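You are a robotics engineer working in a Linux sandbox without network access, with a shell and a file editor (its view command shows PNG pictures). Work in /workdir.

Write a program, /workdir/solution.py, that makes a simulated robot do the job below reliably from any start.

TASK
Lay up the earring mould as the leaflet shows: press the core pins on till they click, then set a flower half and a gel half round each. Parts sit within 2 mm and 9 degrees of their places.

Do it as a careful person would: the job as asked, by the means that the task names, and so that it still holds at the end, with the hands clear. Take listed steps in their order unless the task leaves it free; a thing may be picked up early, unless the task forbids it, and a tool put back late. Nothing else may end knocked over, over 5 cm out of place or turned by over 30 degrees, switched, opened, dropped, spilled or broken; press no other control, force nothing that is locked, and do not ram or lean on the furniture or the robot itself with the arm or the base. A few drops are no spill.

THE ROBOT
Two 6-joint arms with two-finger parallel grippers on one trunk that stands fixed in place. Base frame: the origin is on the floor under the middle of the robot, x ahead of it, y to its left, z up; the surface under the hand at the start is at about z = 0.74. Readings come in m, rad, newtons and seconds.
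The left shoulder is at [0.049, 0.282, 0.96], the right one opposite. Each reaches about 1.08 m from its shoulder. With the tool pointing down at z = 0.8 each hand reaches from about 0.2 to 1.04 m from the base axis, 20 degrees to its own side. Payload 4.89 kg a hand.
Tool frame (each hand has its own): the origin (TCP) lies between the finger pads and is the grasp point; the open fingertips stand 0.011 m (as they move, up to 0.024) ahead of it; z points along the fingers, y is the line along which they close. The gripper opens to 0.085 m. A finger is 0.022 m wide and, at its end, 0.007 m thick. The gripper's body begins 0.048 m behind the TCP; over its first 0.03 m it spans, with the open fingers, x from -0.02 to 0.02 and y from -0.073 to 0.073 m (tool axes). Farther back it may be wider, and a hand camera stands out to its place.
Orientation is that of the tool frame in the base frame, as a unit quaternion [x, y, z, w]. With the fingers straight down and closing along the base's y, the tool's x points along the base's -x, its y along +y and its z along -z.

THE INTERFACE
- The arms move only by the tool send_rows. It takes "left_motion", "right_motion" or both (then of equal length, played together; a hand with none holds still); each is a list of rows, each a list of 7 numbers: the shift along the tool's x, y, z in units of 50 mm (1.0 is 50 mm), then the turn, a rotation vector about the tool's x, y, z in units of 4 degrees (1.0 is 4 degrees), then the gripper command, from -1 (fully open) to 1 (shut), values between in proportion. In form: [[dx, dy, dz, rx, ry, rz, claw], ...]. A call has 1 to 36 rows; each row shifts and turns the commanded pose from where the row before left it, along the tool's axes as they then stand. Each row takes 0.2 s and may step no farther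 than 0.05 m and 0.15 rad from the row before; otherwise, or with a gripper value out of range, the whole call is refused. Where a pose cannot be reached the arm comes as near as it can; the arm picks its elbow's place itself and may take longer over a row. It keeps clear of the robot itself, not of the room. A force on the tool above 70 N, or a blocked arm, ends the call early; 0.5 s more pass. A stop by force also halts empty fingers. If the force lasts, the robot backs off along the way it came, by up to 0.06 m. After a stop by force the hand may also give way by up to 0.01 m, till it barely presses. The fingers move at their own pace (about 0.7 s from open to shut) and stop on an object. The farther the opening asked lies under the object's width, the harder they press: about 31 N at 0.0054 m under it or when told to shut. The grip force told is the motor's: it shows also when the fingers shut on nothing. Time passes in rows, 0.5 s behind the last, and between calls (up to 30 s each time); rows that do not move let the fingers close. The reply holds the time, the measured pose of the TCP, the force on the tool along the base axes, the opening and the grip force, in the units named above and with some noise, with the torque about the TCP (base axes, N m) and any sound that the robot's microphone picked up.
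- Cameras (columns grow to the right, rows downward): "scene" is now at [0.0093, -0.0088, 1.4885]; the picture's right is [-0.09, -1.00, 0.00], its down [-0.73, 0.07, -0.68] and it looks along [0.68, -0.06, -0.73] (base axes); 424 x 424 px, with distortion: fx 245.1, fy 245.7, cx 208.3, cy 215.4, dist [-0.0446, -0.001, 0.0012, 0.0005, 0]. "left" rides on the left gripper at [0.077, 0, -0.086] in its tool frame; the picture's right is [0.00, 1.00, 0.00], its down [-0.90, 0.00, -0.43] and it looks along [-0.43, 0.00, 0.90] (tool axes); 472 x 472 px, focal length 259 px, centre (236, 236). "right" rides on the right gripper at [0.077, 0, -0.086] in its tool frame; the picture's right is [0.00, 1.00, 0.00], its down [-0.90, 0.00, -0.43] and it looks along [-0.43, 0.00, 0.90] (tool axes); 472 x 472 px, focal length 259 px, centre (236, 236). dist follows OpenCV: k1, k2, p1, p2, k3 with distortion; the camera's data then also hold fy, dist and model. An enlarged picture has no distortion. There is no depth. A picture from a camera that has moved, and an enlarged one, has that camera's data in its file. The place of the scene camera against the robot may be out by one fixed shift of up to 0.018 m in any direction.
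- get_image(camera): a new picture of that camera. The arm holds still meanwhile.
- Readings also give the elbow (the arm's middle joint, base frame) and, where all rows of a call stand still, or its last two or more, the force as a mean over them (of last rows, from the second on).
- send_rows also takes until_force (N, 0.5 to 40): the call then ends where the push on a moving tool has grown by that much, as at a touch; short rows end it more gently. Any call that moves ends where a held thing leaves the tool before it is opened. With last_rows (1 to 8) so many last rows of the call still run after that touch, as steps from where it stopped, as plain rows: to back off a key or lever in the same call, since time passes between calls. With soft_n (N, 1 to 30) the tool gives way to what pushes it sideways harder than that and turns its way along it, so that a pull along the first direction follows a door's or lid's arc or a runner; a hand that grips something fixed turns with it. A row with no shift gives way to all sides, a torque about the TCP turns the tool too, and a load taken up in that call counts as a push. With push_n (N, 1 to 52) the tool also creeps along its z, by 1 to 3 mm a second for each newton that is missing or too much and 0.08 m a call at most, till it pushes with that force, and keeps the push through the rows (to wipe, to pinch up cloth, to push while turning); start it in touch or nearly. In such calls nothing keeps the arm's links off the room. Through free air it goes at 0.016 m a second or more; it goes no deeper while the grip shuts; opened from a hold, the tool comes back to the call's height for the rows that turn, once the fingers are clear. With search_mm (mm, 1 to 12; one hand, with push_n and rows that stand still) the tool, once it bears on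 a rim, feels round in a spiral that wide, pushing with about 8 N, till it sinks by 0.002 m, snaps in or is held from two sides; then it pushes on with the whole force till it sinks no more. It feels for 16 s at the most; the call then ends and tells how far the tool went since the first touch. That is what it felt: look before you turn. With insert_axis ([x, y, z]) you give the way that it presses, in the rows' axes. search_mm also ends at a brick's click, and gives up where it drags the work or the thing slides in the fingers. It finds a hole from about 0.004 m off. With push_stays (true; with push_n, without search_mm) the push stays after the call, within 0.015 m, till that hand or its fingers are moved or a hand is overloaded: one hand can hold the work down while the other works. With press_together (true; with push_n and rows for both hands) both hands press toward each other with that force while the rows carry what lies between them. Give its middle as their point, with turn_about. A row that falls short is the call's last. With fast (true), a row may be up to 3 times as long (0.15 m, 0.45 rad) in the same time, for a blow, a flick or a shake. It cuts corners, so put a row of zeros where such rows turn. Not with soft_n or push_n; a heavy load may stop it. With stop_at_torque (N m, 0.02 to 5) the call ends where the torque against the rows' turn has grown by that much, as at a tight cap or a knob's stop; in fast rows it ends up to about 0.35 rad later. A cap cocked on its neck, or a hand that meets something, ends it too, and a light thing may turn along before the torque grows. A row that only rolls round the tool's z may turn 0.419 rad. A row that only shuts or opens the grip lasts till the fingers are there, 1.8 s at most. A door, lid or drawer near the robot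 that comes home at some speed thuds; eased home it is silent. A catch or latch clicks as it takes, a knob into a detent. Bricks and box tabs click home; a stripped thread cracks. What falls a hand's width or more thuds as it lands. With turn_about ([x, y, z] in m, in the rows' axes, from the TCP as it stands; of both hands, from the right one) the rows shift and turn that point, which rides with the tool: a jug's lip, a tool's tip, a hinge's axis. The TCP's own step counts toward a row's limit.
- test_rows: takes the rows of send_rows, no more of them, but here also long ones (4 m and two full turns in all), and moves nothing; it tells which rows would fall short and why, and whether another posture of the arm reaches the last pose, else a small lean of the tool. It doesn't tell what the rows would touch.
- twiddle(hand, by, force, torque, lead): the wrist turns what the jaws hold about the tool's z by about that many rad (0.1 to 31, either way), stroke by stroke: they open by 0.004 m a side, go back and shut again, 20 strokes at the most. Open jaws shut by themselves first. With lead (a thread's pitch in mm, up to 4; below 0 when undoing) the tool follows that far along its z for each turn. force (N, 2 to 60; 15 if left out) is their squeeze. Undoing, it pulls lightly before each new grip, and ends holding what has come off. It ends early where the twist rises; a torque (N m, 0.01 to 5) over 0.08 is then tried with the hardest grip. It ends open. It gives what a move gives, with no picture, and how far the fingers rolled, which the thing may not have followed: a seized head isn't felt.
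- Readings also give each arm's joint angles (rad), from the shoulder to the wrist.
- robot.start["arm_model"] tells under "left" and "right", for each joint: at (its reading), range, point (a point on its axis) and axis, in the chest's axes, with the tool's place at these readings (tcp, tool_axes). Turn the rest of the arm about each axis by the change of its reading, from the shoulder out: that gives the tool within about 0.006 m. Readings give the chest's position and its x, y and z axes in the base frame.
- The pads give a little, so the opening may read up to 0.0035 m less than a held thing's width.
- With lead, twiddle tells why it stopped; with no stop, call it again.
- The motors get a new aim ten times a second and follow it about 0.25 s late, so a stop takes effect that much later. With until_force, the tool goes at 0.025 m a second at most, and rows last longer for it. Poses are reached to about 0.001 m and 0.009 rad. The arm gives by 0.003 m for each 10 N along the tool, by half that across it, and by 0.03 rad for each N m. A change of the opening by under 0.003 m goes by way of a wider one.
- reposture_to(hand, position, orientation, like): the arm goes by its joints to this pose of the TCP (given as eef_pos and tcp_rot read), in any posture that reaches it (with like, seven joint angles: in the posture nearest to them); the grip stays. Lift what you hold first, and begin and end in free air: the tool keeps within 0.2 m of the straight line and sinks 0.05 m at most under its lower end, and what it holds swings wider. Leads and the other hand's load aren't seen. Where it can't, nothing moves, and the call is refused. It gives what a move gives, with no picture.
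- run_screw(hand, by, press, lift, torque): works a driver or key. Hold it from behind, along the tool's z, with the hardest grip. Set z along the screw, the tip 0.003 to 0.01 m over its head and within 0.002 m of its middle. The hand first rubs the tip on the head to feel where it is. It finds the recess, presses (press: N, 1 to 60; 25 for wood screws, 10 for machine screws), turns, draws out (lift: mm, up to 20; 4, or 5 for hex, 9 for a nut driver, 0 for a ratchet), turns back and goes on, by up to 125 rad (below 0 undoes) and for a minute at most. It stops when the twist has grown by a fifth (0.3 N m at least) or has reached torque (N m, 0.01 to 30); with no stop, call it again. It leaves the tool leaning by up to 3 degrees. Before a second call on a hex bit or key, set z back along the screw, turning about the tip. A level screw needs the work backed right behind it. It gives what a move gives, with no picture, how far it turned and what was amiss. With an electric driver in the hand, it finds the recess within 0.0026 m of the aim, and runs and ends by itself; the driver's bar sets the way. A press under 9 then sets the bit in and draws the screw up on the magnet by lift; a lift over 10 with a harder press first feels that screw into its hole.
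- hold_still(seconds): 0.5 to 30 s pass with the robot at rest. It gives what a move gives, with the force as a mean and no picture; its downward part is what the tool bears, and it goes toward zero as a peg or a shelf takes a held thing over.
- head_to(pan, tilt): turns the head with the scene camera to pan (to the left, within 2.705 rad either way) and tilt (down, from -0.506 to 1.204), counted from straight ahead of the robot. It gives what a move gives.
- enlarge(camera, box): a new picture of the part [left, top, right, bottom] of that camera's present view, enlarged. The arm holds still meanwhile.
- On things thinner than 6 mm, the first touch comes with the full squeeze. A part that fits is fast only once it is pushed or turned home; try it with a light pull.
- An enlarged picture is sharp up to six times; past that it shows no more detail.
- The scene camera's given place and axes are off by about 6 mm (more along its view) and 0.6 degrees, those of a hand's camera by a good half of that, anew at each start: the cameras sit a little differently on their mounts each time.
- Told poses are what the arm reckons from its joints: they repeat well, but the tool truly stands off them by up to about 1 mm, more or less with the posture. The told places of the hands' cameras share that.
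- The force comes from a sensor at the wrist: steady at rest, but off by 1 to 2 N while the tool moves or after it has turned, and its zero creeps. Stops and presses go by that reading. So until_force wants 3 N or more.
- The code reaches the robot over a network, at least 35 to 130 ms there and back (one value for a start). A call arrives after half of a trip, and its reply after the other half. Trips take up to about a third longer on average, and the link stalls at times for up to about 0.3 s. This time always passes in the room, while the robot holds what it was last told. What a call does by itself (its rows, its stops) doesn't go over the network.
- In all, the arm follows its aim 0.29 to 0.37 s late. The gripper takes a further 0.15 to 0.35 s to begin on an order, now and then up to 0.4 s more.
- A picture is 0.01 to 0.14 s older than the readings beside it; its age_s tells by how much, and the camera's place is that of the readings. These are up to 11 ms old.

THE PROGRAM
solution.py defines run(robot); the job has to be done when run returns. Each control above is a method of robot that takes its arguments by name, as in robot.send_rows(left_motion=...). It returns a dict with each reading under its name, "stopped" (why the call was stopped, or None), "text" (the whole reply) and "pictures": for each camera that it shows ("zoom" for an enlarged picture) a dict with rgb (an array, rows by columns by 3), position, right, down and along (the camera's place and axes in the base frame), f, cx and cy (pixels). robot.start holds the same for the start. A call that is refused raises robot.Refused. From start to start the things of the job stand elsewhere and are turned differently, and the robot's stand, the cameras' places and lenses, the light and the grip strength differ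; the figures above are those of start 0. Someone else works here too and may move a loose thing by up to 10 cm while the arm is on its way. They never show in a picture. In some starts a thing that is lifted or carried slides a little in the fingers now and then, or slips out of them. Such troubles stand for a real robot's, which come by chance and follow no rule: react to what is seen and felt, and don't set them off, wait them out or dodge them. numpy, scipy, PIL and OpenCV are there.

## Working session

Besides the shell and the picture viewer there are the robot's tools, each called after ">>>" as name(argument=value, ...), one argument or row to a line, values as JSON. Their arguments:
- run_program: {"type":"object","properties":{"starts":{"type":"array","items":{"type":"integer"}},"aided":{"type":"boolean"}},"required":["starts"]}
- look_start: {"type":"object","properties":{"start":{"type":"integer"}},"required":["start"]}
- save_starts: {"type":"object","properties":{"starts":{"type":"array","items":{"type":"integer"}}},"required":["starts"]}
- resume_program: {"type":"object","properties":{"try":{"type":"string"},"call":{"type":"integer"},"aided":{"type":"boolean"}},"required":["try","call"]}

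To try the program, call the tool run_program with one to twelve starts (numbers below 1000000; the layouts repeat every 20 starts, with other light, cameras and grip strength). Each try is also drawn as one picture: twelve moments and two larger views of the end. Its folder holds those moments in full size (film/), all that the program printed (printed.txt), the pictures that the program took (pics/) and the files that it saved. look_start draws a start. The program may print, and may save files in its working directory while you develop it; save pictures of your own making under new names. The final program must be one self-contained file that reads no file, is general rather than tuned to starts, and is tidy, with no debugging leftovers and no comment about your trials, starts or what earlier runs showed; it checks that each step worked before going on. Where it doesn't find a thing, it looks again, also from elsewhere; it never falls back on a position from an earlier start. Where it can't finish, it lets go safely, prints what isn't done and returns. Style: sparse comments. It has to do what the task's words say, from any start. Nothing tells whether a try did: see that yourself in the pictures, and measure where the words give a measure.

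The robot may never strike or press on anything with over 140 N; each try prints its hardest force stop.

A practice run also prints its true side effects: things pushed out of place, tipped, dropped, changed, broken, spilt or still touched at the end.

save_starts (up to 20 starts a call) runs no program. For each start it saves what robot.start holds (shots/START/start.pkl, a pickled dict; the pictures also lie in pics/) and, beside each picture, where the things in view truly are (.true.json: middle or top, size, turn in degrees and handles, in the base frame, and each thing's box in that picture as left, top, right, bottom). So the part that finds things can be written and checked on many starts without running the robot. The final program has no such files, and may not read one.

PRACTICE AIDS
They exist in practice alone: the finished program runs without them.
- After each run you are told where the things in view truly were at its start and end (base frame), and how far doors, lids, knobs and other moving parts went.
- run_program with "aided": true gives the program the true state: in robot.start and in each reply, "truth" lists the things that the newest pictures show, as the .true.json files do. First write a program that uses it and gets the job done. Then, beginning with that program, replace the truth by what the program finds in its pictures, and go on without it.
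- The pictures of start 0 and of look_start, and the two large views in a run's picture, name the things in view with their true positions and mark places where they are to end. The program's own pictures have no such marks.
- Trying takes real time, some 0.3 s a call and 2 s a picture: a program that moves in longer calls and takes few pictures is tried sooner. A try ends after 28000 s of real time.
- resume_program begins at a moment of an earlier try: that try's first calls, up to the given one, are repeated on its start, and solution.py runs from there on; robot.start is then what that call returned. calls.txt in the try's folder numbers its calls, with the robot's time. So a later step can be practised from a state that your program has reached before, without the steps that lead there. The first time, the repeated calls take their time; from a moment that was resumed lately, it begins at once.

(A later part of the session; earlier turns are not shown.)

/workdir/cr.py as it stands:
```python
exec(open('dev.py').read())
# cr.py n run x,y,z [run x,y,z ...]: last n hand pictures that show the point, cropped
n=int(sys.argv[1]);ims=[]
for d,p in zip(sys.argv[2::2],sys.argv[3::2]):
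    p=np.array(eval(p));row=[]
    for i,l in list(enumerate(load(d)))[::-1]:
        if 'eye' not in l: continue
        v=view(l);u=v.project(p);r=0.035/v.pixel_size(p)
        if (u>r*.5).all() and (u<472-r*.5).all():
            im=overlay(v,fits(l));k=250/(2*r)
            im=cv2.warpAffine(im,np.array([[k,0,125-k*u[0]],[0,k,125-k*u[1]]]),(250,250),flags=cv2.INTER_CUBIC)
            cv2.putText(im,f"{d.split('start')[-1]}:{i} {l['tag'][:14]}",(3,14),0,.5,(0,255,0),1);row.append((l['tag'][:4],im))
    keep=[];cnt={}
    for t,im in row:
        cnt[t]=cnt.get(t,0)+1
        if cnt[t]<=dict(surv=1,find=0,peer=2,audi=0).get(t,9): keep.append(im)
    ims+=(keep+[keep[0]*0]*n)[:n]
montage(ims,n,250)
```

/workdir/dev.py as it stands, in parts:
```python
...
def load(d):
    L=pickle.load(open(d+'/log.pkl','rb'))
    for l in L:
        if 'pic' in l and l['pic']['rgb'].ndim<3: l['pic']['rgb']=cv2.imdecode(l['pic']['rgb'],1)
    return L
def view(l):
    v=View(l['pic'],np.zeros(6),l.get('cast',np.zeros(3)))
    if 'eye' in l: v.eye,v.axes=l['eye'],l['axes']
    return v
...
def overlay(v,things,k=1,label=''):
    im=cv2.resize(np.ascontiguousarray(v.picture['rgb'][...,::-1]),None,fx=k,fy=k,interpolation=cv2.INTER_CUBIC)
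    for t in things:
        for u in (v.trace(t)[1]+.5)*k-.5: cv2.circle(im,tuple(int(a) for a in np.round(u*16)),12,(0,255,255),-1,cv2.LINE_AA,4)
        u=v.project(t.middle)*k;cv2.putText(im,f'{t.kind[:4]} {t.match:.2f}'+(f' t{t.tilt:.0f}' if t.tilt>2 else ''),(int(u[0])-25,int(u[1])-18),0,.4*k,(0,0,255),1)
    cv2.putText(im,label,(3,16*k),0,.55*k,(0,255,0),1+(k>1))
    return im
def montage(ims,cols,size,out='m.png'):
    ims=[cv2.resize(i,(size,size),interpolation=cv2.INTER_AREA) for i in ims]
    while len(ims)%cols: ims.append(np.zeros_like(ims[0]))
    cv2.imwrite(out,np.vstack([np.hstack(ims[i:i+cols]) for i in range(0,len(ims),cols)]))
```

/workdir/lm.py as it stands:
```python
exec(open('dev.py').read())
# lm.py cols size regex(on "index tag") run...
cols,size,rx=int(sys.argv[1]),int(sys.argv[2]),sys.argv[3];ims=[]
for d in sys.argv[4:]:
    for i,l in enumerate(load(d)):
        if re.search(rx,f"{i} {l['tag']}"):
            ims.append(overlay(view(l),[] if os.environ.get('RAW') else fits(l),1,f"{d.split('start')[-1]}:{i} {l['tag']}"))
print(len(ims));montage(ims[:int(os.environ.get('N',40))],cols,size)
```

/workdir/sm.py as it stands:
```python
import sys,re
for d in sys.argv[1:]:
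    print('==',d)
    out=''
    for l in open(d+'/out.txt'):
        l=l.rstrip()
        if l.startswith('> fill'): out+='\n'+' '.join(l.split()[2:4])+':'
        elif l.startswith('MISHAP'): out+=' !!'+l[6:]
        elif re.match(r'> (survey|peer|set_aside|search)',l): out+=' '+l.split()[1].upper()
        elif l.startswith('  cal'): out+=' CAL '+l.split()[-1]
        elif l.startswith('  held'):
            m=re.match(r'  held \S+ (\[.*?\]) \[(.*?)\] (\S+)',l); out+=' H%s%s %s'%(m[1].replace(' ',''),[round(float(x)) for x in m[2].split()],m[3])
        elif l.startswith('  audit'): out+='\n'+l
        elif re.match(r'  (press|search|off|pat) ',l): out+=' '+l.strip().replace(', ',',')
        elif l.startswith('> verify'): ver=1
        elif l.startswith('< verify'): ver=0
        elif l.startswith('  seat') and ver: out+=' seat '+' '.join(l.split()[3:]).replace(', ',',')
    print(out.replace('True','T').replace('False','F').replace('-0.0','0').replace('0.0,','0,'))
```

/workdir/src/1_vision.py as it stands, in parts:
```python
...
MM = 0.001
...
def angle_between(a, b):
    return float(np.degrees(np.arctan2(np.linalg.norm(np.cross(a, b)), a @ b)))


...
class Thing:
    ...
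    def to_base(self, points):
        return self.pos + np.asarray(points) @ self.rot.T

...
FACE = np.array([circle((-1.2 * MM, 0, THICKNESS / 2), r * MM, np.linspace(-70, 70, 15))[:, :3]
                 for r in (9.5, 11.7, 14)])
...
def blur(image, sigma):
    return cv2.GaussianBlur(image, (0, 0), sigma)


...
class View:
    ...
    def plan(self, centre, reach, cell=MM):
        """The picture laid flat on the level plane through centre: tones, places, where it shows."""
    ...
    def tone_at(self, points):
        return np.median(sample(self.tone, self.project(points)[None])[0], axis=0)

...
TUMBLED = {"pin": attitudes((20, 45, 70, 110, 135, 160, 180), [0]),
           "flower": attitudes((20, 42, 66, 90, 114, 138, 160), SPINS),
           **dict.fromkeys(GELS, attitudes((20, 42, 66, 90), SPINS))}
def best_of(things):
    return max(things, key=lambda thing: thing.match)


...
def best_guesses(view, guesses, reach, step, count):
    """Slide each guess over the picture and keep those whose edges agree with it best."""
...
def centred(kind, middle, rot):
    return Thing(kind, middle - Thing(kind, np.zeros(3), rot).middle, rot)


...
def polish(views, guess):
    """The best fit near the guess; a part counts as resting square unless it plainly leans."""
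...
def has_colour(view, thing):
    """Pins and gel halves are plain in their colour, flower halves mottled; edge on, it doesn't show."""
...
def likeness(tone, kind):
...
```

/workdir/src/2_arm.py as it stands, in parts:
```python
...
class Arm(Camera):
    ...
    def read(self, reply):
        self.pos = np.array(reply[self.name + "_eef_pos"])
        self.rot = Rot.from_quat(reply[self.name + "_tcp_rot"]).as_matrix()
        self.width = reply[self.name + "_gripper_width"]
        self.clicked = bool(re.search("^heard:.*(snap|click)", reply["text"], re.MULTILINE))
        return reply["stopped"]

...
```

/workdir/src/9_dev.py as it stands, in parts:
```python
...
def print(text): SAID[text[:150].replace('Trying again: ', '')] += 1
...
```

```bash
cd /workdir; sed -n 668,730p runs/021_start14/out.txt | cut -c1-170; grep "^> fill" runs/021_start14/out.txt | tail -26 | cut -c1-100
```

```text
< set_aside None
< fill None
> fill flower 1 flower@[399.0, 23.1, 741.9] h-180.0 t180.0 m0.00
> locate flower@[399.0, 23.1, 741.9] h-180.0 t180.0 m0.00
  #377 t575.7 r travel<hover [399.5, 22.4, 821.2] [-0.0, -0.2, 0.1] F [-0.1, -0.4, -0.4] w 50.4 0.0  
  #379 pic 83 inspect<locate
< find_parts [flower@[399.6, 23.1, 740.3] h-180.0 t180.0 m0.74]
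> measure flower@[399.6, 23.1, 740.3] h-180.0 t180.0 m0.74 <<run_path>.View object at 0x7fe42168c2d0>
  #380 t582.0 r travel<hover [399.5, 22.4, 821.1] [-90.2, 0.0, 0.0] F [-0.9, 0.6, -0.7] w 50.4 0.1  
  #382 pic 84 measure<locate
< find_parts [flower@[399.1, 22.4, 740.6] h179.4 t180.0 m0.69]
< confirm flower@[399.1, 23.1, 741.7] h179.7 t180.0 m0.68
< confirm flower@[399.1, 23.1, 741.7] h179.7 t180.0 m0.68
< measure flower@[399.1, 23.1, 741.7] h179.7 t180.0 m0.68
< locate flower@[399.1, 23.1, 741.7] h179.7 t180.0 m0.68
  grip [399.3, 23.1, 748.7] 0 [35.4, 45.4] 0.0
  #383 t589.3 r travel<hover [415.7, 22.9, 821.8] [-0.2, 52.0, 0.4] F [0.2, 1.2, -1.2] w 45.1 0.1  
  #384 t590.2 r travel<hover [416.1, 22.7, 813.1] [-0.3, 52.0, 0.3] F [-0.5, 1.0, -0.6] w 45.1 0.1  
  #385 t593.0 r take<swing_up [417.3, 22.6, 762.6] [-0.3, 52.0, 0.3] F [0.2, 0.2, 0.3] w 45.1 0.0 {'until_force': 5} 
  #386 t595.0 r grip<take [417.3, 22.7, 762.8] [0.2, 52.0, 0.3] F [-0.1, -0.6, -0.1] w 34.8 12.3  
  #387 t596.3 r take<swing_up [417.4, 22.5, 774.8] [0.2, 52.0, 0.3] F [-0.3, -0.5, -0.3] w 34.8 11.9 {'until_force': 8} 
  #389 t597.4 r travel<carry [417.0, 22.6, 815.9] [0.2, 52.0, 0.2] F [0.2, -0.6, -0.2] w 34.8 12.1  
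  #390 t600.3 r travel<carry [377.3, 22.6, 816.0] [0.1, -37.9, -0.4] F [-0.3, -1.5, 0.1] w 34.8 12.4  
  #391 t602.4 r put_down<swing_up [377.2, 22.8, 779.3] [0.1, -37.9, -0.4] F [0.3, -0.2, 0.0] w 34.8 12.3 {'until_force': 6} 
  #392 t604.6 r lower<put_down [377.5, 22.6, 769.5] [0.1, -37.9, -0.4] F [-0.3, 0.1, 1.0] w 34.8 12.1 {'until_force': 3} ["stopped in row 8 (right hand): the force on the
  #393 t606.3 r grip<let_go [377.5, 22.6, 769.5] [0.1, -37.9, -0.4] F [-0.3, -0.2, 0.0] w 42.0 0.0  
  #394 t607.3 r let_go<put_down [378.0, 23.0, 822.6] [-0.4, -38.1, -0.2] F [-0.6, 0.3, -0.2] w 42.0 0.1  
< fill None
> fill flower 1 flower@[398.6, 22.4, 751.2] h-90.3 t90.0 m0.00
> locate flower@[398.6, 22.4, 751.2] h-90.3 t90.0 m0.00
  #395 t610.5 r travel<hover [398.5, 21.9, 821.0] [89.8, -0.2, -0.2] F [0.4, -0.6, -0.4] w 49.9 0.1  
  #397 pic 85 inspect<locate
< find_parts []
  #398 pic 86 inspect<locate
< find_parts []
  #399 pic 87 inspect<locate
< find_parts []
  #400 t618.7 r travel<hover [398.5, 22.4, 821.0] [-0.6, -0.2, 0.2] F [0.3, 0.7, -0.4] w 50.4 0.0  
  #402 pic 88 inspect<locate
< find_parts []
  #403 pic 89 inspect<locate
< find_parts []
  #404 pic 90 inspect<locate
< find_parts []
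MISHAP the flower part is not where it was
> search {'flower'}
  #405 t628.3 r travel<hover [398.5, 22.5, 853.3] [-0.5, -0.2, 0.2] F [0.3, 0.7, -0.3] w 85.1 0.1  
  #406 t630.3 r travel<hover [629.9, -75.6, 853.3] [0.2, 0.3, 0.2] F [0.0, 1.1, -0.5] w 85.1 0.0  
  #408 pic 91 audit<search
  dots [[-0.1, 0.1], [-0.1, 0.0], [-0.0, 0.1], [-0.0, 0.0], [-0.0, 0.2], [0.1, -0.0]]
  seat pin 0 [-0.1, 0.0] 0 0.93 True
  seat pin 1 [-0.0, -0.2] 0 0.81 True
  seat pin 2 [0.1, 0.2] 0 0.91 True
  seat pin 3 [0.2, -0.1] 0 0.83 True
  seat pin 4 [0.3, 0.2] 0 0.82 True
  seat pin 5 [0.4, -0.1] 0 0.8 True
  seat flower 0 [-0.3, 0.1] 0.6 0.77 True
  seat flower 1 [0.4, 0.2] 3.6 0.46 False
  seat flower 2 [-0.2, -0.2] 0.3 0.8 True
  seat flower 3 [0.3, 0.3] 1.5 0.82 True
  seat flower 4 [0.4, 0.3] 0.9 0.75 True
  seat flower 5 [0.5, 0.2] 1.2 0.72 True
  seat gel 0 [0.1, -0.1] 1.0 0.69 False
> fill flower 1 flower@[399.0, 23.1, 741.9] h-180.0 t180.0 m0.00
> fill flower 1 flower@[398.6, 22.4, 751.2] h-90.3 t90.0 m0.00
> fill flower 1 flower@[329.1, 636.4, 762.9] h84.4 t180.0 m0.48
> fill flower 1 flower@[344.2, 638.2, 762.7] h-79.7 t180.0 m0.49
> fill flower 1 flower@[302.0, 564.7, 762.4] h84.9 t173.3 m0.52
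> fill flower 1 flower@[332.6, 564.5, 762.5] h88.5 t180.0 m0.47
> fill flower 1 flower@[348.7, 559.6, 762.4] h-107.2 t180.0 m0.45
> fill flower 1 flower@[479.8, 559.1, 762.3] h-82.2 t180.0 m0.50
> fill flower 1 flower@[534.9, 449.2, 762.3] h-153.3 t180.0 m0.49
> fill flower 1 flower@[571.0, 425.7, 762.4] h53.5 t180.0 m0.49
> fill flower 1 flower@[581.2, 413.2, 762.2] h165.1 t180.0 m0.51
> fill flower 1 flower@[656.8, 336.0, 762.5] h-136.3 t180.0 m0.50
> fill flower 1 flower@[671.2, 334.8, 758.2] h-131.9 t180.0 m0.45
> fill flower 1 flower@[329.2, 636.6, 762.9] h85.0 t180.0 m0.50
> fill flower 1 flower@[344.8, 639.8, 762.7] h-72.6 t180.0 m0.47
> fill flower 1 flower@[331.5, 563.7, 762.6] h-109.5 t180.0 m0.46
> fill flower 1 flower@[341.0, 563.8, 762.4] h85.5 t180.0 m0.47
> fill flower 1 flower@[371.7, 557.7, 762.2] h90.5 t180.0 m0.45
> fill flower 1 flower@[479.7, 559.0, 762.3] h-82.0 t180.0 m0.49
> fill flower 1 flower@[680.8, 513.6, 762.5] h54.2 t180.0 m0.45
> fill flower 1 flower@[555.3, 501.6, 762.9] h125.0 t180.0 m0.44
> fill flower 1 flower@[546.0, 495.1, 762.5] h143.2 t180.0 m0.45
> fill flower 1 flower@[537.1, 438.4, 762.3] h-123.1 t180.0 m0.45
> fill flower 1 flower@[618.3, 412.0, 762.3] h-87.0 t180.0 m0.45
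> fill flower 1 flower@[585.1, 407.7, 762.7] h59.0 t180.0 m0.51
> fill flower 1 flower@[661.0, 333.4, 762.6] h-110.5 t180.0 m0.49
```

```bash
cd /workdir; python lm.py 3 472 '^(83|84|85|86|88|89) ' runs/021_start14; grep "^> fill" runs/021_start9/out.txt | tail -18 | cut -c1-100;  grep "^> fill" runs/021_start23/out.txt | tail -26 | cut -c1-100
```

```text
6
> fill gel 1 beige@[562.9, -392.9, 762.3] h90.2 t0.0 m0.86
> fill gel 2 pink@[630.9, -322.8, 762.5] h90.0 t0.0 m0.88
> fill gel 0 beige@[563.1, -322.9, 762.3] h89.9 t0.0 m0.85
> fill gel 0 beige@[507.5, -139.0, 759.3] h90.3 t0.4 m0.00
> fill gel 0 beige@[548.1, -270.7, 761.2] h1.0 t90.0 m0.90
> fill gel 0 beige@[467.4, -546.3, 759.7] h-135.9 t90.0 m0.62
> fill gel 0 beige@[492.7, 32.8, 758.8] h101.2 t90.0 m0.57
> fill gel 0 beige@[553.7, 532.8, 762.5] h-77.3 t0.0 m0.62
> fill gel 0 beige@[627.4, 397.0, 762.6] h-50.4 t18.4 m0.61
> fill gel 0 beige@[463.5, -538.9, 762.5] h-46.6 t0.0 m0.63
> fill gel 0 beige@[627.0, -389.0, 762.5] h-1.0 t90.0 m0.57
> fill gel 0 beige@[560.5, 533.7, 762.5] h-26.7 t0.0 m0.66
> fill gel 0 beige@[443.3, -564.9, 762.5] h149.4 t0.0 m0.57
> fill gel 0 beige@[464.3, -538.1, 762.5] h-42.1 t0.0 m0.63
> fill gel 0 beige@[620.9, 394.4, 762.6] h-176.9 t64.7 m0.64
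> fill gel 0 beige@[626.9, -389.0, 762.5] h-1.5 t90.0 m0.57
> fill gel 0 beige@[548.9, -270.3, 761.0] h5.5 t90.0 m0.91
> fill gel 0 beige@[350.2, -24.4, 748.0] h2.1 t90.0 m0.00
> fill gel 4 green@[546.0, -273.4, 763.1] h90.1 t0.0 m0.88
> fill gel 3 pink@[681.8, -343.8, 763.2] h90.0 t0.0 m0.86
> fill gel 1 beige@[614.2, -344.0, 763.1] h90.2 t0.0 m0.86
> fill gel 1 beige@[557.4, -160.8, 760.0] h-90.1 t0.1 m0.00
> fill gel 1 beige@[557.6, -161.3, 760.0] h-90.1 t0.1 m0.00
> fill gel 2 pink@[681.6, -273.4, 763.2] h90.0 t0.0 m0.87
> fill gel 1 beige@[613.9, -273.5, 763.1] h90.2 t0.0 m0.87
> fill gel 0 beige@[584.0, -247.4, 763.2] h-90.6 t90.0 m0.75
> fill gel 0 beige@[495.6, -528.1, 759.7] h98.5 t0.0 m0.58
> fill gel 0 beige@[544.1, 83.3, 760.9] h91.7 t90.0 m0.59
> fill gel 0 beige@[600.1, 595.5, 763.6] h44.7 t0.0 m0.69
> fill gel 0 beige@[582.1, 586.7, 763.7] h-168.7 t0.0 m0.73
> fill gel 0 beige@[584.0, -248.2, 763.7] h-101.0 t90.0 m0.74
> fill gel 0 beige@[493.0, -111.7, 760.6] h-170.1 t70.9 m0.00
> fill gel 0 beige@[302.1, 606.1, 763.7] h-132.4 t17.9 m0.58
> fill gel 0 beige@[668.2, 443.6, 763.6] h-92.7 t18.9 m0.57
> fill gel 0 beige@[322.4, 576.5, 763.7] h-14.3 t90.0 m0.61
> fill gel 0 beige@[545.3, -339.9, 763.6] h3.9 t90.0 m0.58
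> fill gel 0 beige@[538.9, -206.4, 762.9] h125.6 t90.0 m0.74
> fill gel 0 beige@[542.5, -204.6, 770.6] h-40.3 t86.5 m0.69
> fill gel 0 beige@[399.8, -24.9, 747.8] h-60.1 t90.0 m0.00
> fill gel 0 beige@[558.1, -89.8, 760.0] h90.0 t0.3 m0.00
> fill gel 0 beige@[471.1, -54.3, 760.0] h0.4 t0.4 m0.00
> fill gel 0 beige@[557.7, -89.2, 760.0] h89.9 t0.1 m0.00
> fill gel 0 beige@[400.0, -25.0, 742.8] h-50.0 t0.0 m0.00
> fill gel 0 beige@[558.3, -88.2, 760.0] h90.2 t0.3 m0.00
```

View /workdir/m.png

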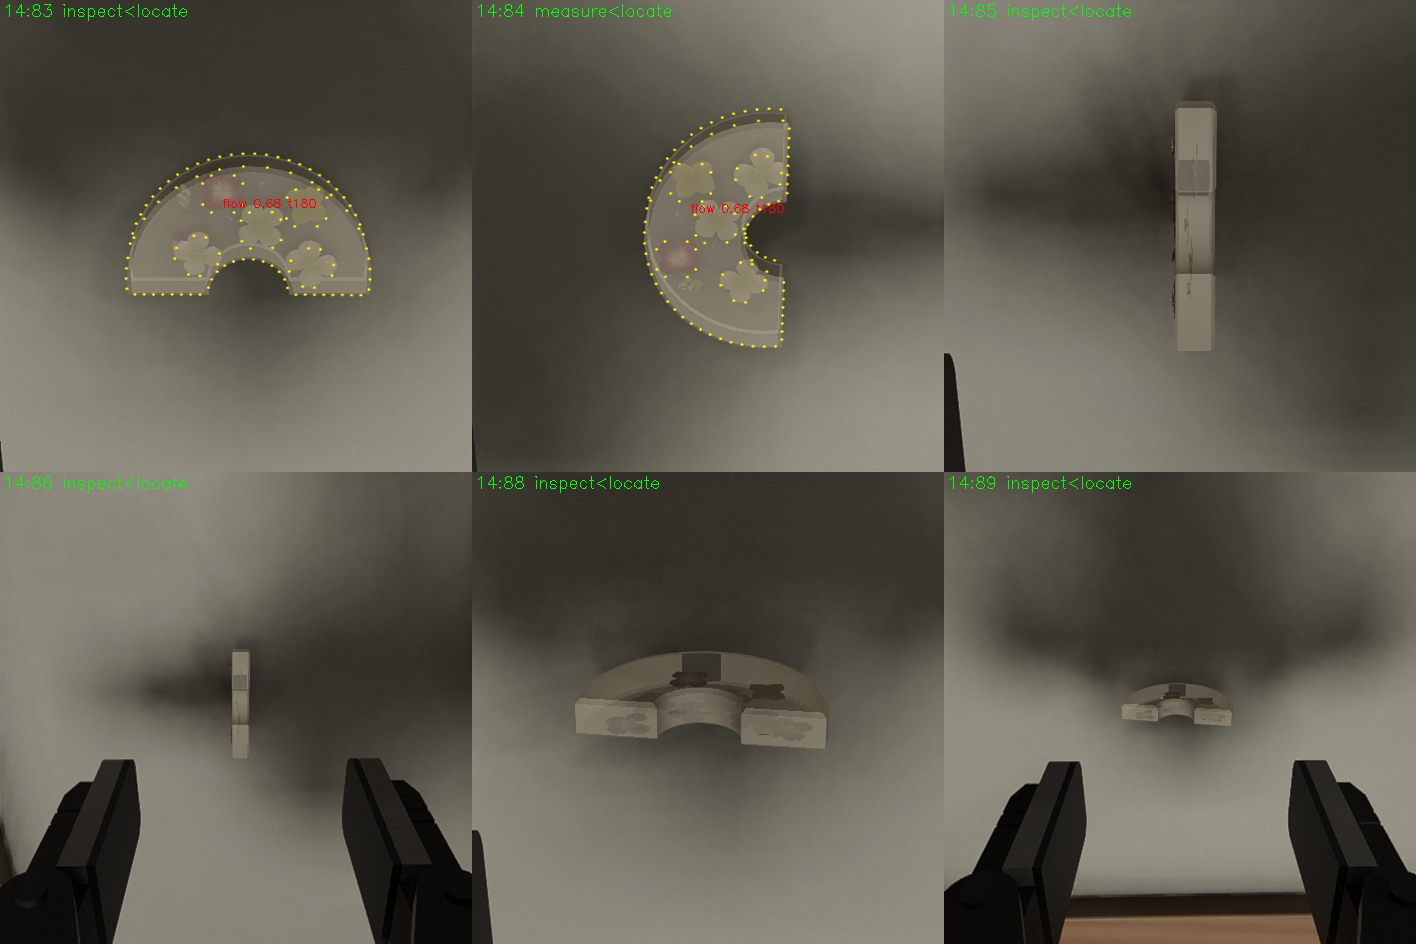

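```bash
cd /workdir; grep -A22 "^> fill gel 0 beige@\[548.1" runs/021_start9/out.txt | grep "pic" | head -6;  grep -A22 "^> fill gel 0 beige@\[584.0, -247" runs/021_start23/out.txt | grep pic | head -6; grep -A32 "^> fill gel 0 beige@\[548.9" runs/021_start9/out.txt | cut -c1-150; grep -A32 "^> fill gel 0 beige@\[584.0, -248" runs/021_start23/out.txt | cut -c1-150
```

```text
  #660 pic 129 inspect<locate
  #661 pic 130 inspect<locate
  #662 pic 131 inspect<locate
  #665 pic 132 inspect<locate
  #666 pic 133 inspect<locate
  #667 pic 134 inspect<locate
  #510 pic 101 inspect<locate
  #511 pic 102 inspect<locate
  #512 pic 103 inspect<locate
  #515 pic 104 inspect<locate
  #516 pic 105 inspect<locate
  #517 pic 106 inspect<locate
> fill gel 0 beige@[548.9, -270.3, 761.0] h5.5 t90.0 m0.91
> locate beige@[548.9, -270.3, 761.0] h5.5 t90.0 m0.91
  #1029 t2242.1 r travel<hover [548.8, -270.4, 893.5] [5.4, -0.0, 0.2] F [1.4, 4.7, -1.6] w 50.4 0.1  
  #1030 t2243.1 r travel<hover [549.7, -270.3, 820.8] [5.3, -0.1, -0.0] F [1.8, 3.8, -1.7] w 50.4 0.0  
  #1032 pic 301 inspect<locate
< find_parts []
  #1033 pic 302 inspect<locate
< find_parts []
  #1034 pic 303 inspect<locate
< find_parts []
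  #1035 t2271.1 r travel<hover [549.7, -270.3, 820.9] [-84.5, -0.0, 0.2] F [2.6, 7.8, -3.1] w 50.4 0.0  
  #1037 pic 304 inspect<locate
< find_parts [beige@[548.7, -270.7, 760.8] h18.9 t88.1 m0.89]
> measure beige@[548.7, -270.7, 760.8] h18.9 t88.1 m0.89 <<run_path>.View object at 0x7f51bbccbc50>
  #1038 t2278.0 r travel<hover [549.7, -270.3, 820.9] [5.8, -0.1, -0.0] F [2.1, 4.1, -1.7] w 50.4 0.1  
  #1040 pic 305 measure<locate
< find_parts []
< confirm beige@[548.7, -270.9, 760.4] h2.4 t90.0 m0.76
< measure beige@[548.7, -270.9, 760.4] h2.4 t90.0 m0.76
< locate beige@[548.7, -270.9, 760.4] h2.4 t90.0 m0.76
  grip [548.2, -271.0, 757.0] 2 [5.1, 15.1] -0.3
  #1041 t2286.6 r travel<hover [549.7, -270.3, 824.1] [5.6, -0.1, -0.0] F [2.6, 4.3, -1.5] w 15.0 0.0  
  #1042 t2287.4 r travel<hover [548.0, -271.0, 824.1] [2.3, -0.1, -0.0] F [2.0, 4.5, -1.7] w 15.0 0.0  
  #1043 t2289.9 r take<fill [548.0, -270.8, 781.4] [2.3, -0.1, -0.0] F [-0.2, 0.2, 0.3] w 15.0 0.0 {'until_force': 5} 
  #1044 t2291.1 r grip<take [547.9, -270.8, 781.4] [2.3, -0.1, -0.0] F [-0.2, 0.3, 0.2] w 5.6 20.4  
  #1045 t2292.4 r take<fill [548.1, -270.8, 793.1] [2.3, -0.1, -0.0] F [0.2, -0.4, -1.1] w 5.6 20.8 {'until_force': 8} 
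> set_aside
  #1047 t2293.3 r travel<carry [548.0, -270.8, 816.3] [2.3, -0.1, -0.0] F [-0.1, -0.7, -1.0] w 5.6 21.1  
  #1048 t2296.5 r travel<carry [350.0, -35.2, 816.3] [2.0, 0.0, 31.9] F [0.5, 0.2, -0.7] w 5.6 21.5  
  #1049 t2298.7 r put_down<set_aside [349.9, -35.4, 776.9] [2.0, 0.0, 31.8] F [0.2, 0.0, 0.3] w 5.6 20.7 {'until_force': 6} 
  #1050 t2300.9 r lower<put_down [349.9, -35.5, 765.8] [2.0, 0.0, 31.8] F [0.2, -0.1, -0.2] w 5.6 21.3 {'until_force': 3} ["stopped in row 8 (right ha
  #1051 t2302.1 r grip<let_go [349.8, -35.4, 766.2] [2.0, 0.0, 31.9] F [-0.3, 1.1, 1.3] w 12.9 0.1  
  #1052 t2303.2 r let_go<put_down [350.0, -35.3, 824.2] [2.0, 0.0, 31.8] F [0.4, -0.4, -1.3] w 12.9 0.1  
> fill gel 0 beige@[584.0, -248.2, 763.7] h-101.0 t90.0 m0.74
> locate beige@[584.0, -248.2, 763.7] h-101.0 t90.0 m0.74
  #680 t1303.5 l travel<hover [585.8, -248.5, 822.2] [-100.8, 0.4, -0.3] F [2.4, -3.0, 2.1] w 50.4 0.1  
  #682 pic 172 inspect<locate
< find_parts []
  #683 pic 173 inspect<locate
< find_parts []
  #684 pic 174 inspect<locate
< find_parts []
  #685 t1331.9 l travel<hover [585.4, -247.7, 822.3] [-10.7, 0.3, -0.1] F [1.3, -1.5, 0.4] w 50.4 0.0  
  #687 pic 175 inspect<locate
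< find_parts [beige@[582.2, -247.7, 769.3] h-179.0 t36.3 m0.86]
> measure beige@[582.2, -247.7, 769.3] h-179.0 t36.3 m0.86 <<run_path>.View object at 0x7f7d2ecfc2d0>
  #688 t1340.3 l travel<hover [583.2, -247.4, 822.0] [79.1, -0.1, 0.1] F [-0.4, 0.5, -0.8] w 50.4 0.0  
  #690 pic 176 measure<locate
< find_parts []
< confirm beige@[585.6, -247.8, 762.0] h-128.7 t86.7 m0.74
< measure beige@[585.6, -247.8, 762.0] h-128.7 t86.7 m0.74
< locate beige@[585.6, -247.8, 762.0] h-128.7 t86.7 m0.74
  grip [585.6, -247.5, 758.4] -94 [5.4, 16.0] 0.2
  #691 t1348.4 l travel<hover [583.1, -247.4, 825.7] [79.3, 0.0, 0.0] F [-1.0, 1.3, -1.1] w 16.3 0.2  
  #692 t1353.3 l travel<hover [584.9, -247.6, 826.0] [-94.1, -0.1, -0.2] F [2.5, -3.6, 1.5] w 16.3 0.0  
  #693 t1355.8 l take<fill [585.3, -247.3, 782.1] [-94.0, -0.1, -0.2] F [-0.2, 0.1, 1.0] w 16.3 0.0 {'until_force': 5} 
  #694 t1357.1 l grip<take [585.0, -247.1, 782.0] [-94.0, -0.2, 0.1] F [-0.6, 0.1, 0.6] w 5.6 39.9  
  #695 t1358.4 l take<fill [585.2, -246.9, 794.7] [-94.0, -0.1, 0.1] F [-0.1, -0.2, -0.4] w 5.6 39.8 {'until_force': 8} 
> set_aside
  #697 t1359.4 l travel<carry [585.1, -246.8, 816.8] [-94.0, -0.1, 0.1] F [-0.1, -0.3, -0.6] w 5.6 40.4  
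  #698 t1361.6 l travel<carry [498.5, -111.5, 816.8] [-93.6, 0.1, -15.7] F [-0.1, 0.2, 0.0] w 0.0 30.4  ['stopped in row 9 (left hand): the held thing
MISHAP the beige part slipped out of the fingers
  #699 t1362.5 l let_go<clear_hand [498.1, -112.1, 825.9] [-93.5, 0.1, -15.7] F [0.5, -0.6, 0.0] w 0.0 29.9  
> fill gel 0 beige@[493.0, -111.7, 760.6] h-170.1 t70.9 m0.00
> locate beige@[493.0, -111.7, 760.6] h-170.1 t70.9 m0.00
  #700 t1365.7 l travel<hover [492.8, -112.4, 825.8] [-2.5, -0.3, 0.0] F [-1.1, 1.9, -1.6] w 50.4 0.0  
```

```bash
cd /workdir; cat > t18.py <<'E'
exec(open('dev.py').read())
ims=[]
for d,ids,kind,p in (('runs/021_start9',(129,132,301,304),'beige',(.5487,-.2709,.7604)),('runs/021_start23',(101,104,172,175),'beige',(.5853,-.2475,.761)),('runs/021_start14',(85,88),'flower',(.3986,.0224,.750))):
    L=load(d);p=np.array(p)
    for i in ids:
        v=view(L[i]);t0=time.time()
        g=best_guesses(v,[centred(kind,p,rot) for rot in TUMBLED[kind]],9*MM,1.3*MM,10)
        f=best_of([polish([v],x) for x in g])
        tone,places,shown=v.plan(p,.045);k=likeness(tone,kind);sc=(blur(np.float32(k),6)-blur(np.float32(k),18))[37:53,37:53].max()
        print(d[-7:],i,f,has_colour(v,f),round(sc,2),round(time.time()-t0,1),v.tone_at(f.to_base(FACE[1])),round(angle_between(f.rot[:, 2], v.eye - f.middle)))
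        ims.append(overlay(v,[f],1,str(i)))
montage(ims,4,340)
E
python t18.py
```

```text
_start9 129 beige@[529.0, -271.5, 790.1] h-177.6 t90.0 m0.82 False 0.15 0.6 [5.25 0.13 0.26] 91
_start9 132 beige@[544.5, -286.6, 767.0] h39.4 t0.0 m0.04 False -0.05 0.8 [0. 0. 0.] 25
_start9 301 beige@[528.3, -272.7, 792.4] h-178.4 t87.9 m0.77 False 0.16 0.6 [5.32 0.14 0.27] 90
_start9 304 beige@[548.7, -270.7, 760.8] h18.9 t88.1 m0.89 True 0.32 0.6 [4.95 0.18 0.27] 61
start23 101 beige@[585.3, -265.2, 789.0] h-94.2 t90.0 m0.72 False 0.11 0.6 [5.1  0.14 0.25] 89
start23 104 beige@[576.2, -256.6, 761.0] h0.0 t0.0 m0.00 False 0.0 0.8 [0. 0. 0.] 42
start23 172 beige@[588.0, -231.4, 786.7] h85.4 t90.1 m0.78 False 0.21 0.6 [5.39 0.1  0.18] 89
start23 175 beige@[585.3, -247.9, 762.5] h-110.4 t88.1 m0.90 True 0.36 0.6 [5.08 0.14 0.26] 61
start14 85 flower@[398.5, 12.4, 767.6] h-90.1 t90.0 m0.85 False 0.0 1.3 [4.73 0.05 0.07] 90
start14 88 flower@[395.4, 23.2, 747.6] h87.5 t114.6 m0.61 False 0.01 1.3 [4.14 0.07 0.1 ] 90
```

View /workdir/m.png

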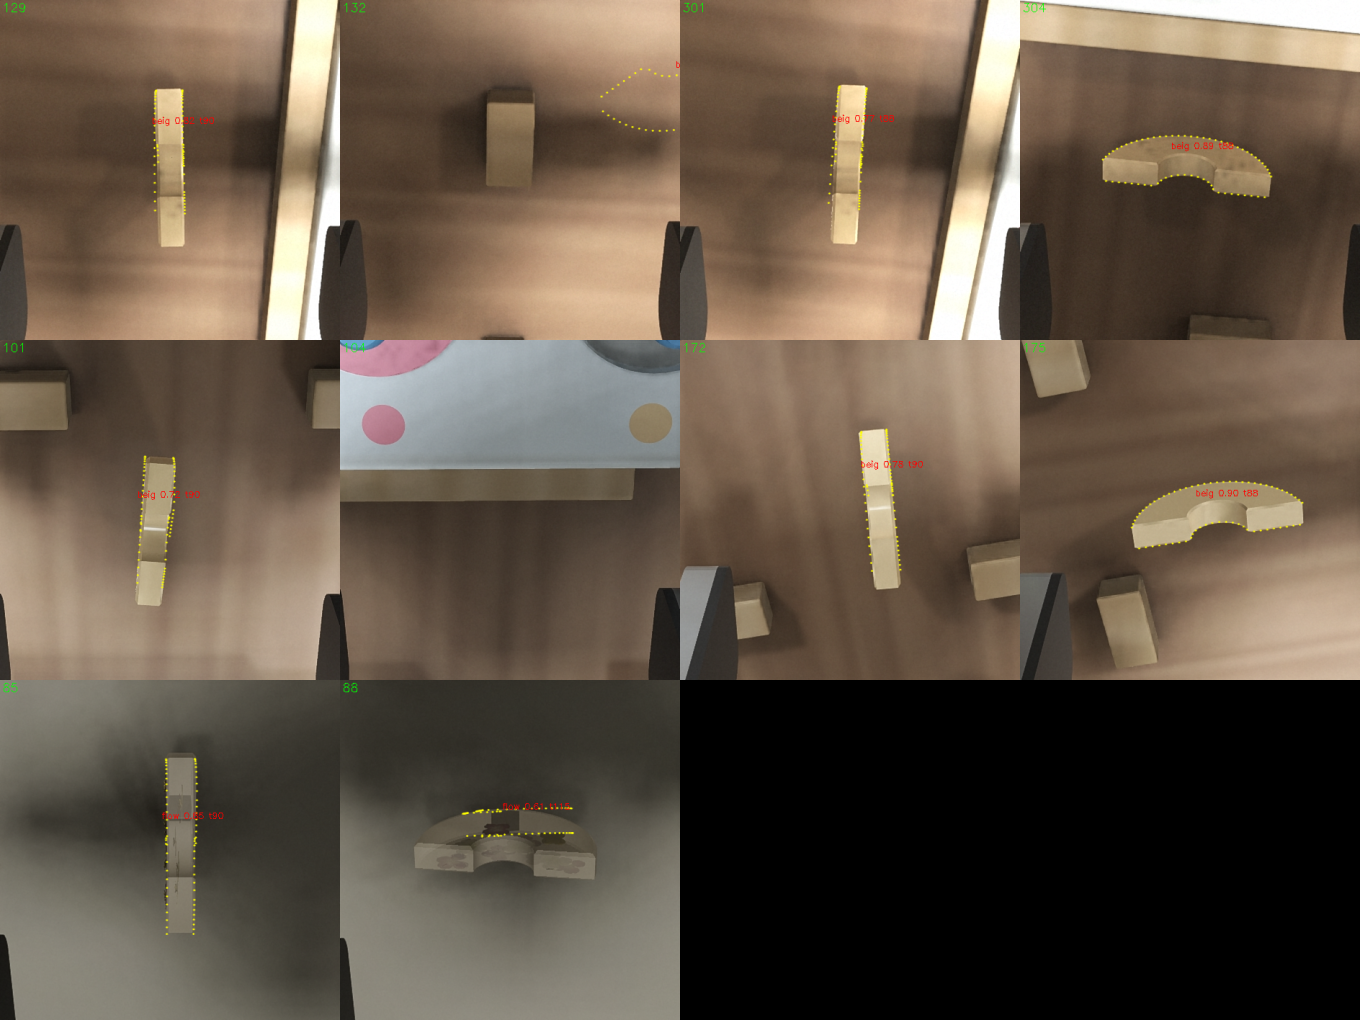

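```bash
cd /workdir; python sm.py runs/021_start21 | cut -c1-200 | sed -n 9,32p; python cr.py 5 runs/021_start21 .656,-.074,.767; cp m.png m1.png; timeout 500 python t17.py runs/021_start21 .656,-.074,.767
```

```text
pin 1: H[-0.4,-0.2,0.0][0, 0, 0] 0.61 press [0.3,-0.1,0.1] T seat [0.4,0] 0 0.82 T
pin 3: H[-0.8,-0.2,0.0][0, 0, 0] 0.56 press [0.8,0.2,-0.7] T seat [0.3,0.1] 0 0.79 T
  audit []
flower 4: !! (dropped by test) None !! the flower part slipped out of the fingers
flower 4: !! (dropped by test) None !! the flower part slipped out of the fingers
flower 4: !! the flower part is not where it was
flower 0: H[0.2,0.2,0.0][0, 0, -1] 0.76 off [0.7,0.2,3.5] pat 0.6 seat [0.3,0.4] 0.6 0.83 T
flower 2: !! (dropped by test) None !! the flower part slipped out of the fingers
flower 2: H[0,0.2,0.0][0, 0, 0] 0.76 off [0.7,-0.5,3.2] pat 0.4 seat [0.5,0.2] 1.8 0.84 T
flower 4: H[0,0.3,0.0][0, 0, 0] 0.76 off [0.8,-0.3,3.5] pat 0.5 seat [0,0.1] 0.5 0.83 T
flower 3: H[-0.6,0,0.0][0, 0, 0] 0.79 off [-0.4,-0.2,3.7] pat 0.7 seat [0,-0.7] 0.0 0.87 T
flower 1: !! (dropped by test) None !! the flower part slipped out of the fingers
flower 1: SET_ASIDE
flower 1: !! (dropped by test) None !! the flower part slipped out of the fingers
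flower 1: SET_ASIDE
flower 1: SET_ASIDE
flower 1:
flower 1: !! the flower part is not where it was SEARCH
  audit [] SURVEY
flower 1: !! the flower part is not where it was SEARCH PEER
flower 1: !! the flower part is not where it was SEARCH PEER PEER PEER PEER PEER PEER PEER PEER PEER PEER PEER PEER
flower 1: !! the flower part is not where it was
flower 1: !! the flower part is not where it was SEARCH PEER PEER
flower 1: !! the flower part is not where it was SEARCH SURVEY
start21 100 inspect 0.3 flower@[644.6, -85.8, 767.8] h146.2 t180.0 m0.36 mot 0.016 [0.04 0.36]
start21 101 audit<s 0.17 flower@[656.2, -74.0, 763.3] h-97.0 t180.0 m0.51 mot 0.053 [0.09 0.16]
start21 114 peer<se 0.22 flower@[656.2, -74.2, 765.8] h-96.0 t180.0 m0.50 mot 0.054 [0.11 0.18]
start21 115 inspect 0.07 flower@[656.0, -76.0, 764.1] h-96.5 t174.5 m0.52 mot 0.040 [0.1 0.2]
start21 116 inspect 0.16 flower@[655.9, -77.0, 762.6] h-96.5 t180.0 m0.52 mot 0.032 [0.08 0.12]
start21 117 inspect 0.3 flower@[655.6, -74.0, 766.8] h-101.8 t180.0 m0.50 mot 0.024 [0.06 0.08]
```

View /workdir/m1.png

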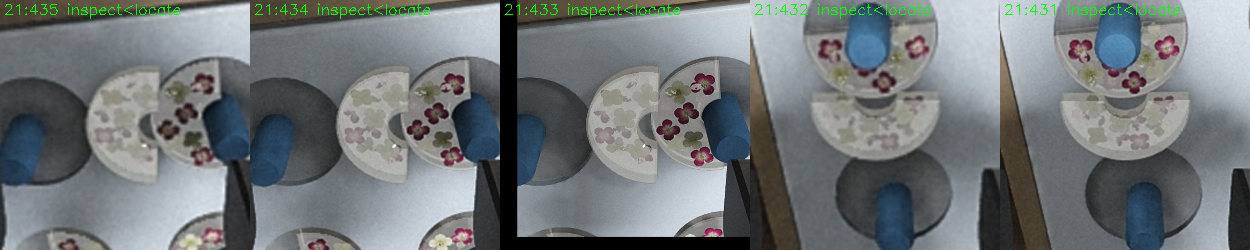

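```bash
cd /workdir; grep -n "flower@\[65[0-9].., -7[0-9]" runs/021_start21/out.txt | cut -c1-190 | head -40; grep -A14 "pic 114 " runs/021_start21/out.txt | cut -c1-200; RAW=1 python lm.py 3 472 '^(115|118|430) ' runs/021_start21
```

```text
689:< find_parts [flower@[657.3, -74.3, 764.1] h-97.0 t173.8 m0.57]
868:< find_parts [flower@[655.9, -74.3, 762.4] h-95.9 t180.0 m0.48]
871:> fill flower 1 flower@[655.9, -74.3, 762.4] h-95.9 t180.0 m0.48
872:> locate flower@[655.9, -74.3, 762.4] h-95.9 t180.0 m0.48
1381:< find_parts [flower@[655.4, -73.4, 760.6] h-96.4 t180.0 m0.63]
1384:> fill flower 1 flower@[655.4, -73.4, 760.6] h-96.4 t180.0 m0.63
1385:> locate flower@[655.4, -73.4, 760.6] h-96.4 t180.0 m0.63
1533:< find_parts [flower@[782.3, -221.8, 780.6] h72.8 t180.0 m0.47, flower@[656.9, -71.4, 780.4] h-97.0 t180.0 m0.45]
1850:> fill flower 1 flower@[658.0, -74.5, 762.6] h-97.0 t180.0 m0.45
1851:> locate flower@[658.0, -74.5, 762.6] h-97.0 t180.0 m0.45
1909:< find_parts [flower@[655.1, -75.2, 761.8] h-96.6 t180.0 m0.49]
1912:> fill flower 1 flower@[655.1, -75.2, 761.8] h-96.6 t180.0 m0.49
1913:> locate flower@[655.1, -75.2, 761.8] h-96.6 t180.0 m0.49
  #515 pic 114 peer<search
< find_parts [flower@[655.9, -74.3, 762.4] h-95.9 t180.0 m0.48]
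< peer None
< search None
> fill flower 1 flower@[655.9, -74.3, 762.4] h-95.9 t180.0 m0.48
> locate flower@[655.9, -74.3, 762.4] h-95.9 t180.0 m0.48
  #516 t937.3 r travel<hover [655.8, -73.7, 893.4] [-95.7, 0.1, 0.2] F [-4.1, -2.6, 1.4] w 49.9 0.0  
  #517 t938.4 r travel<hover [655.8, -73.6, 821.9] [-95.7, -0.0, -0.2] F [-4.2, -2.8, 1.6] w 49.9 0.1  
  #519 pic 115 inspect<locate
< find_parts []
  #520 pic 116 inspect<locate
< find_parts []
  #521 pic 117 inspect<locate
< find_parts []
  #522 t971.7 r travel<hover [655.9, -73.7, 822.0] [-6.0, 0.1, 0.1] F [-0.6, 0.2, 0.0] w 49.9 0.1  
3
```

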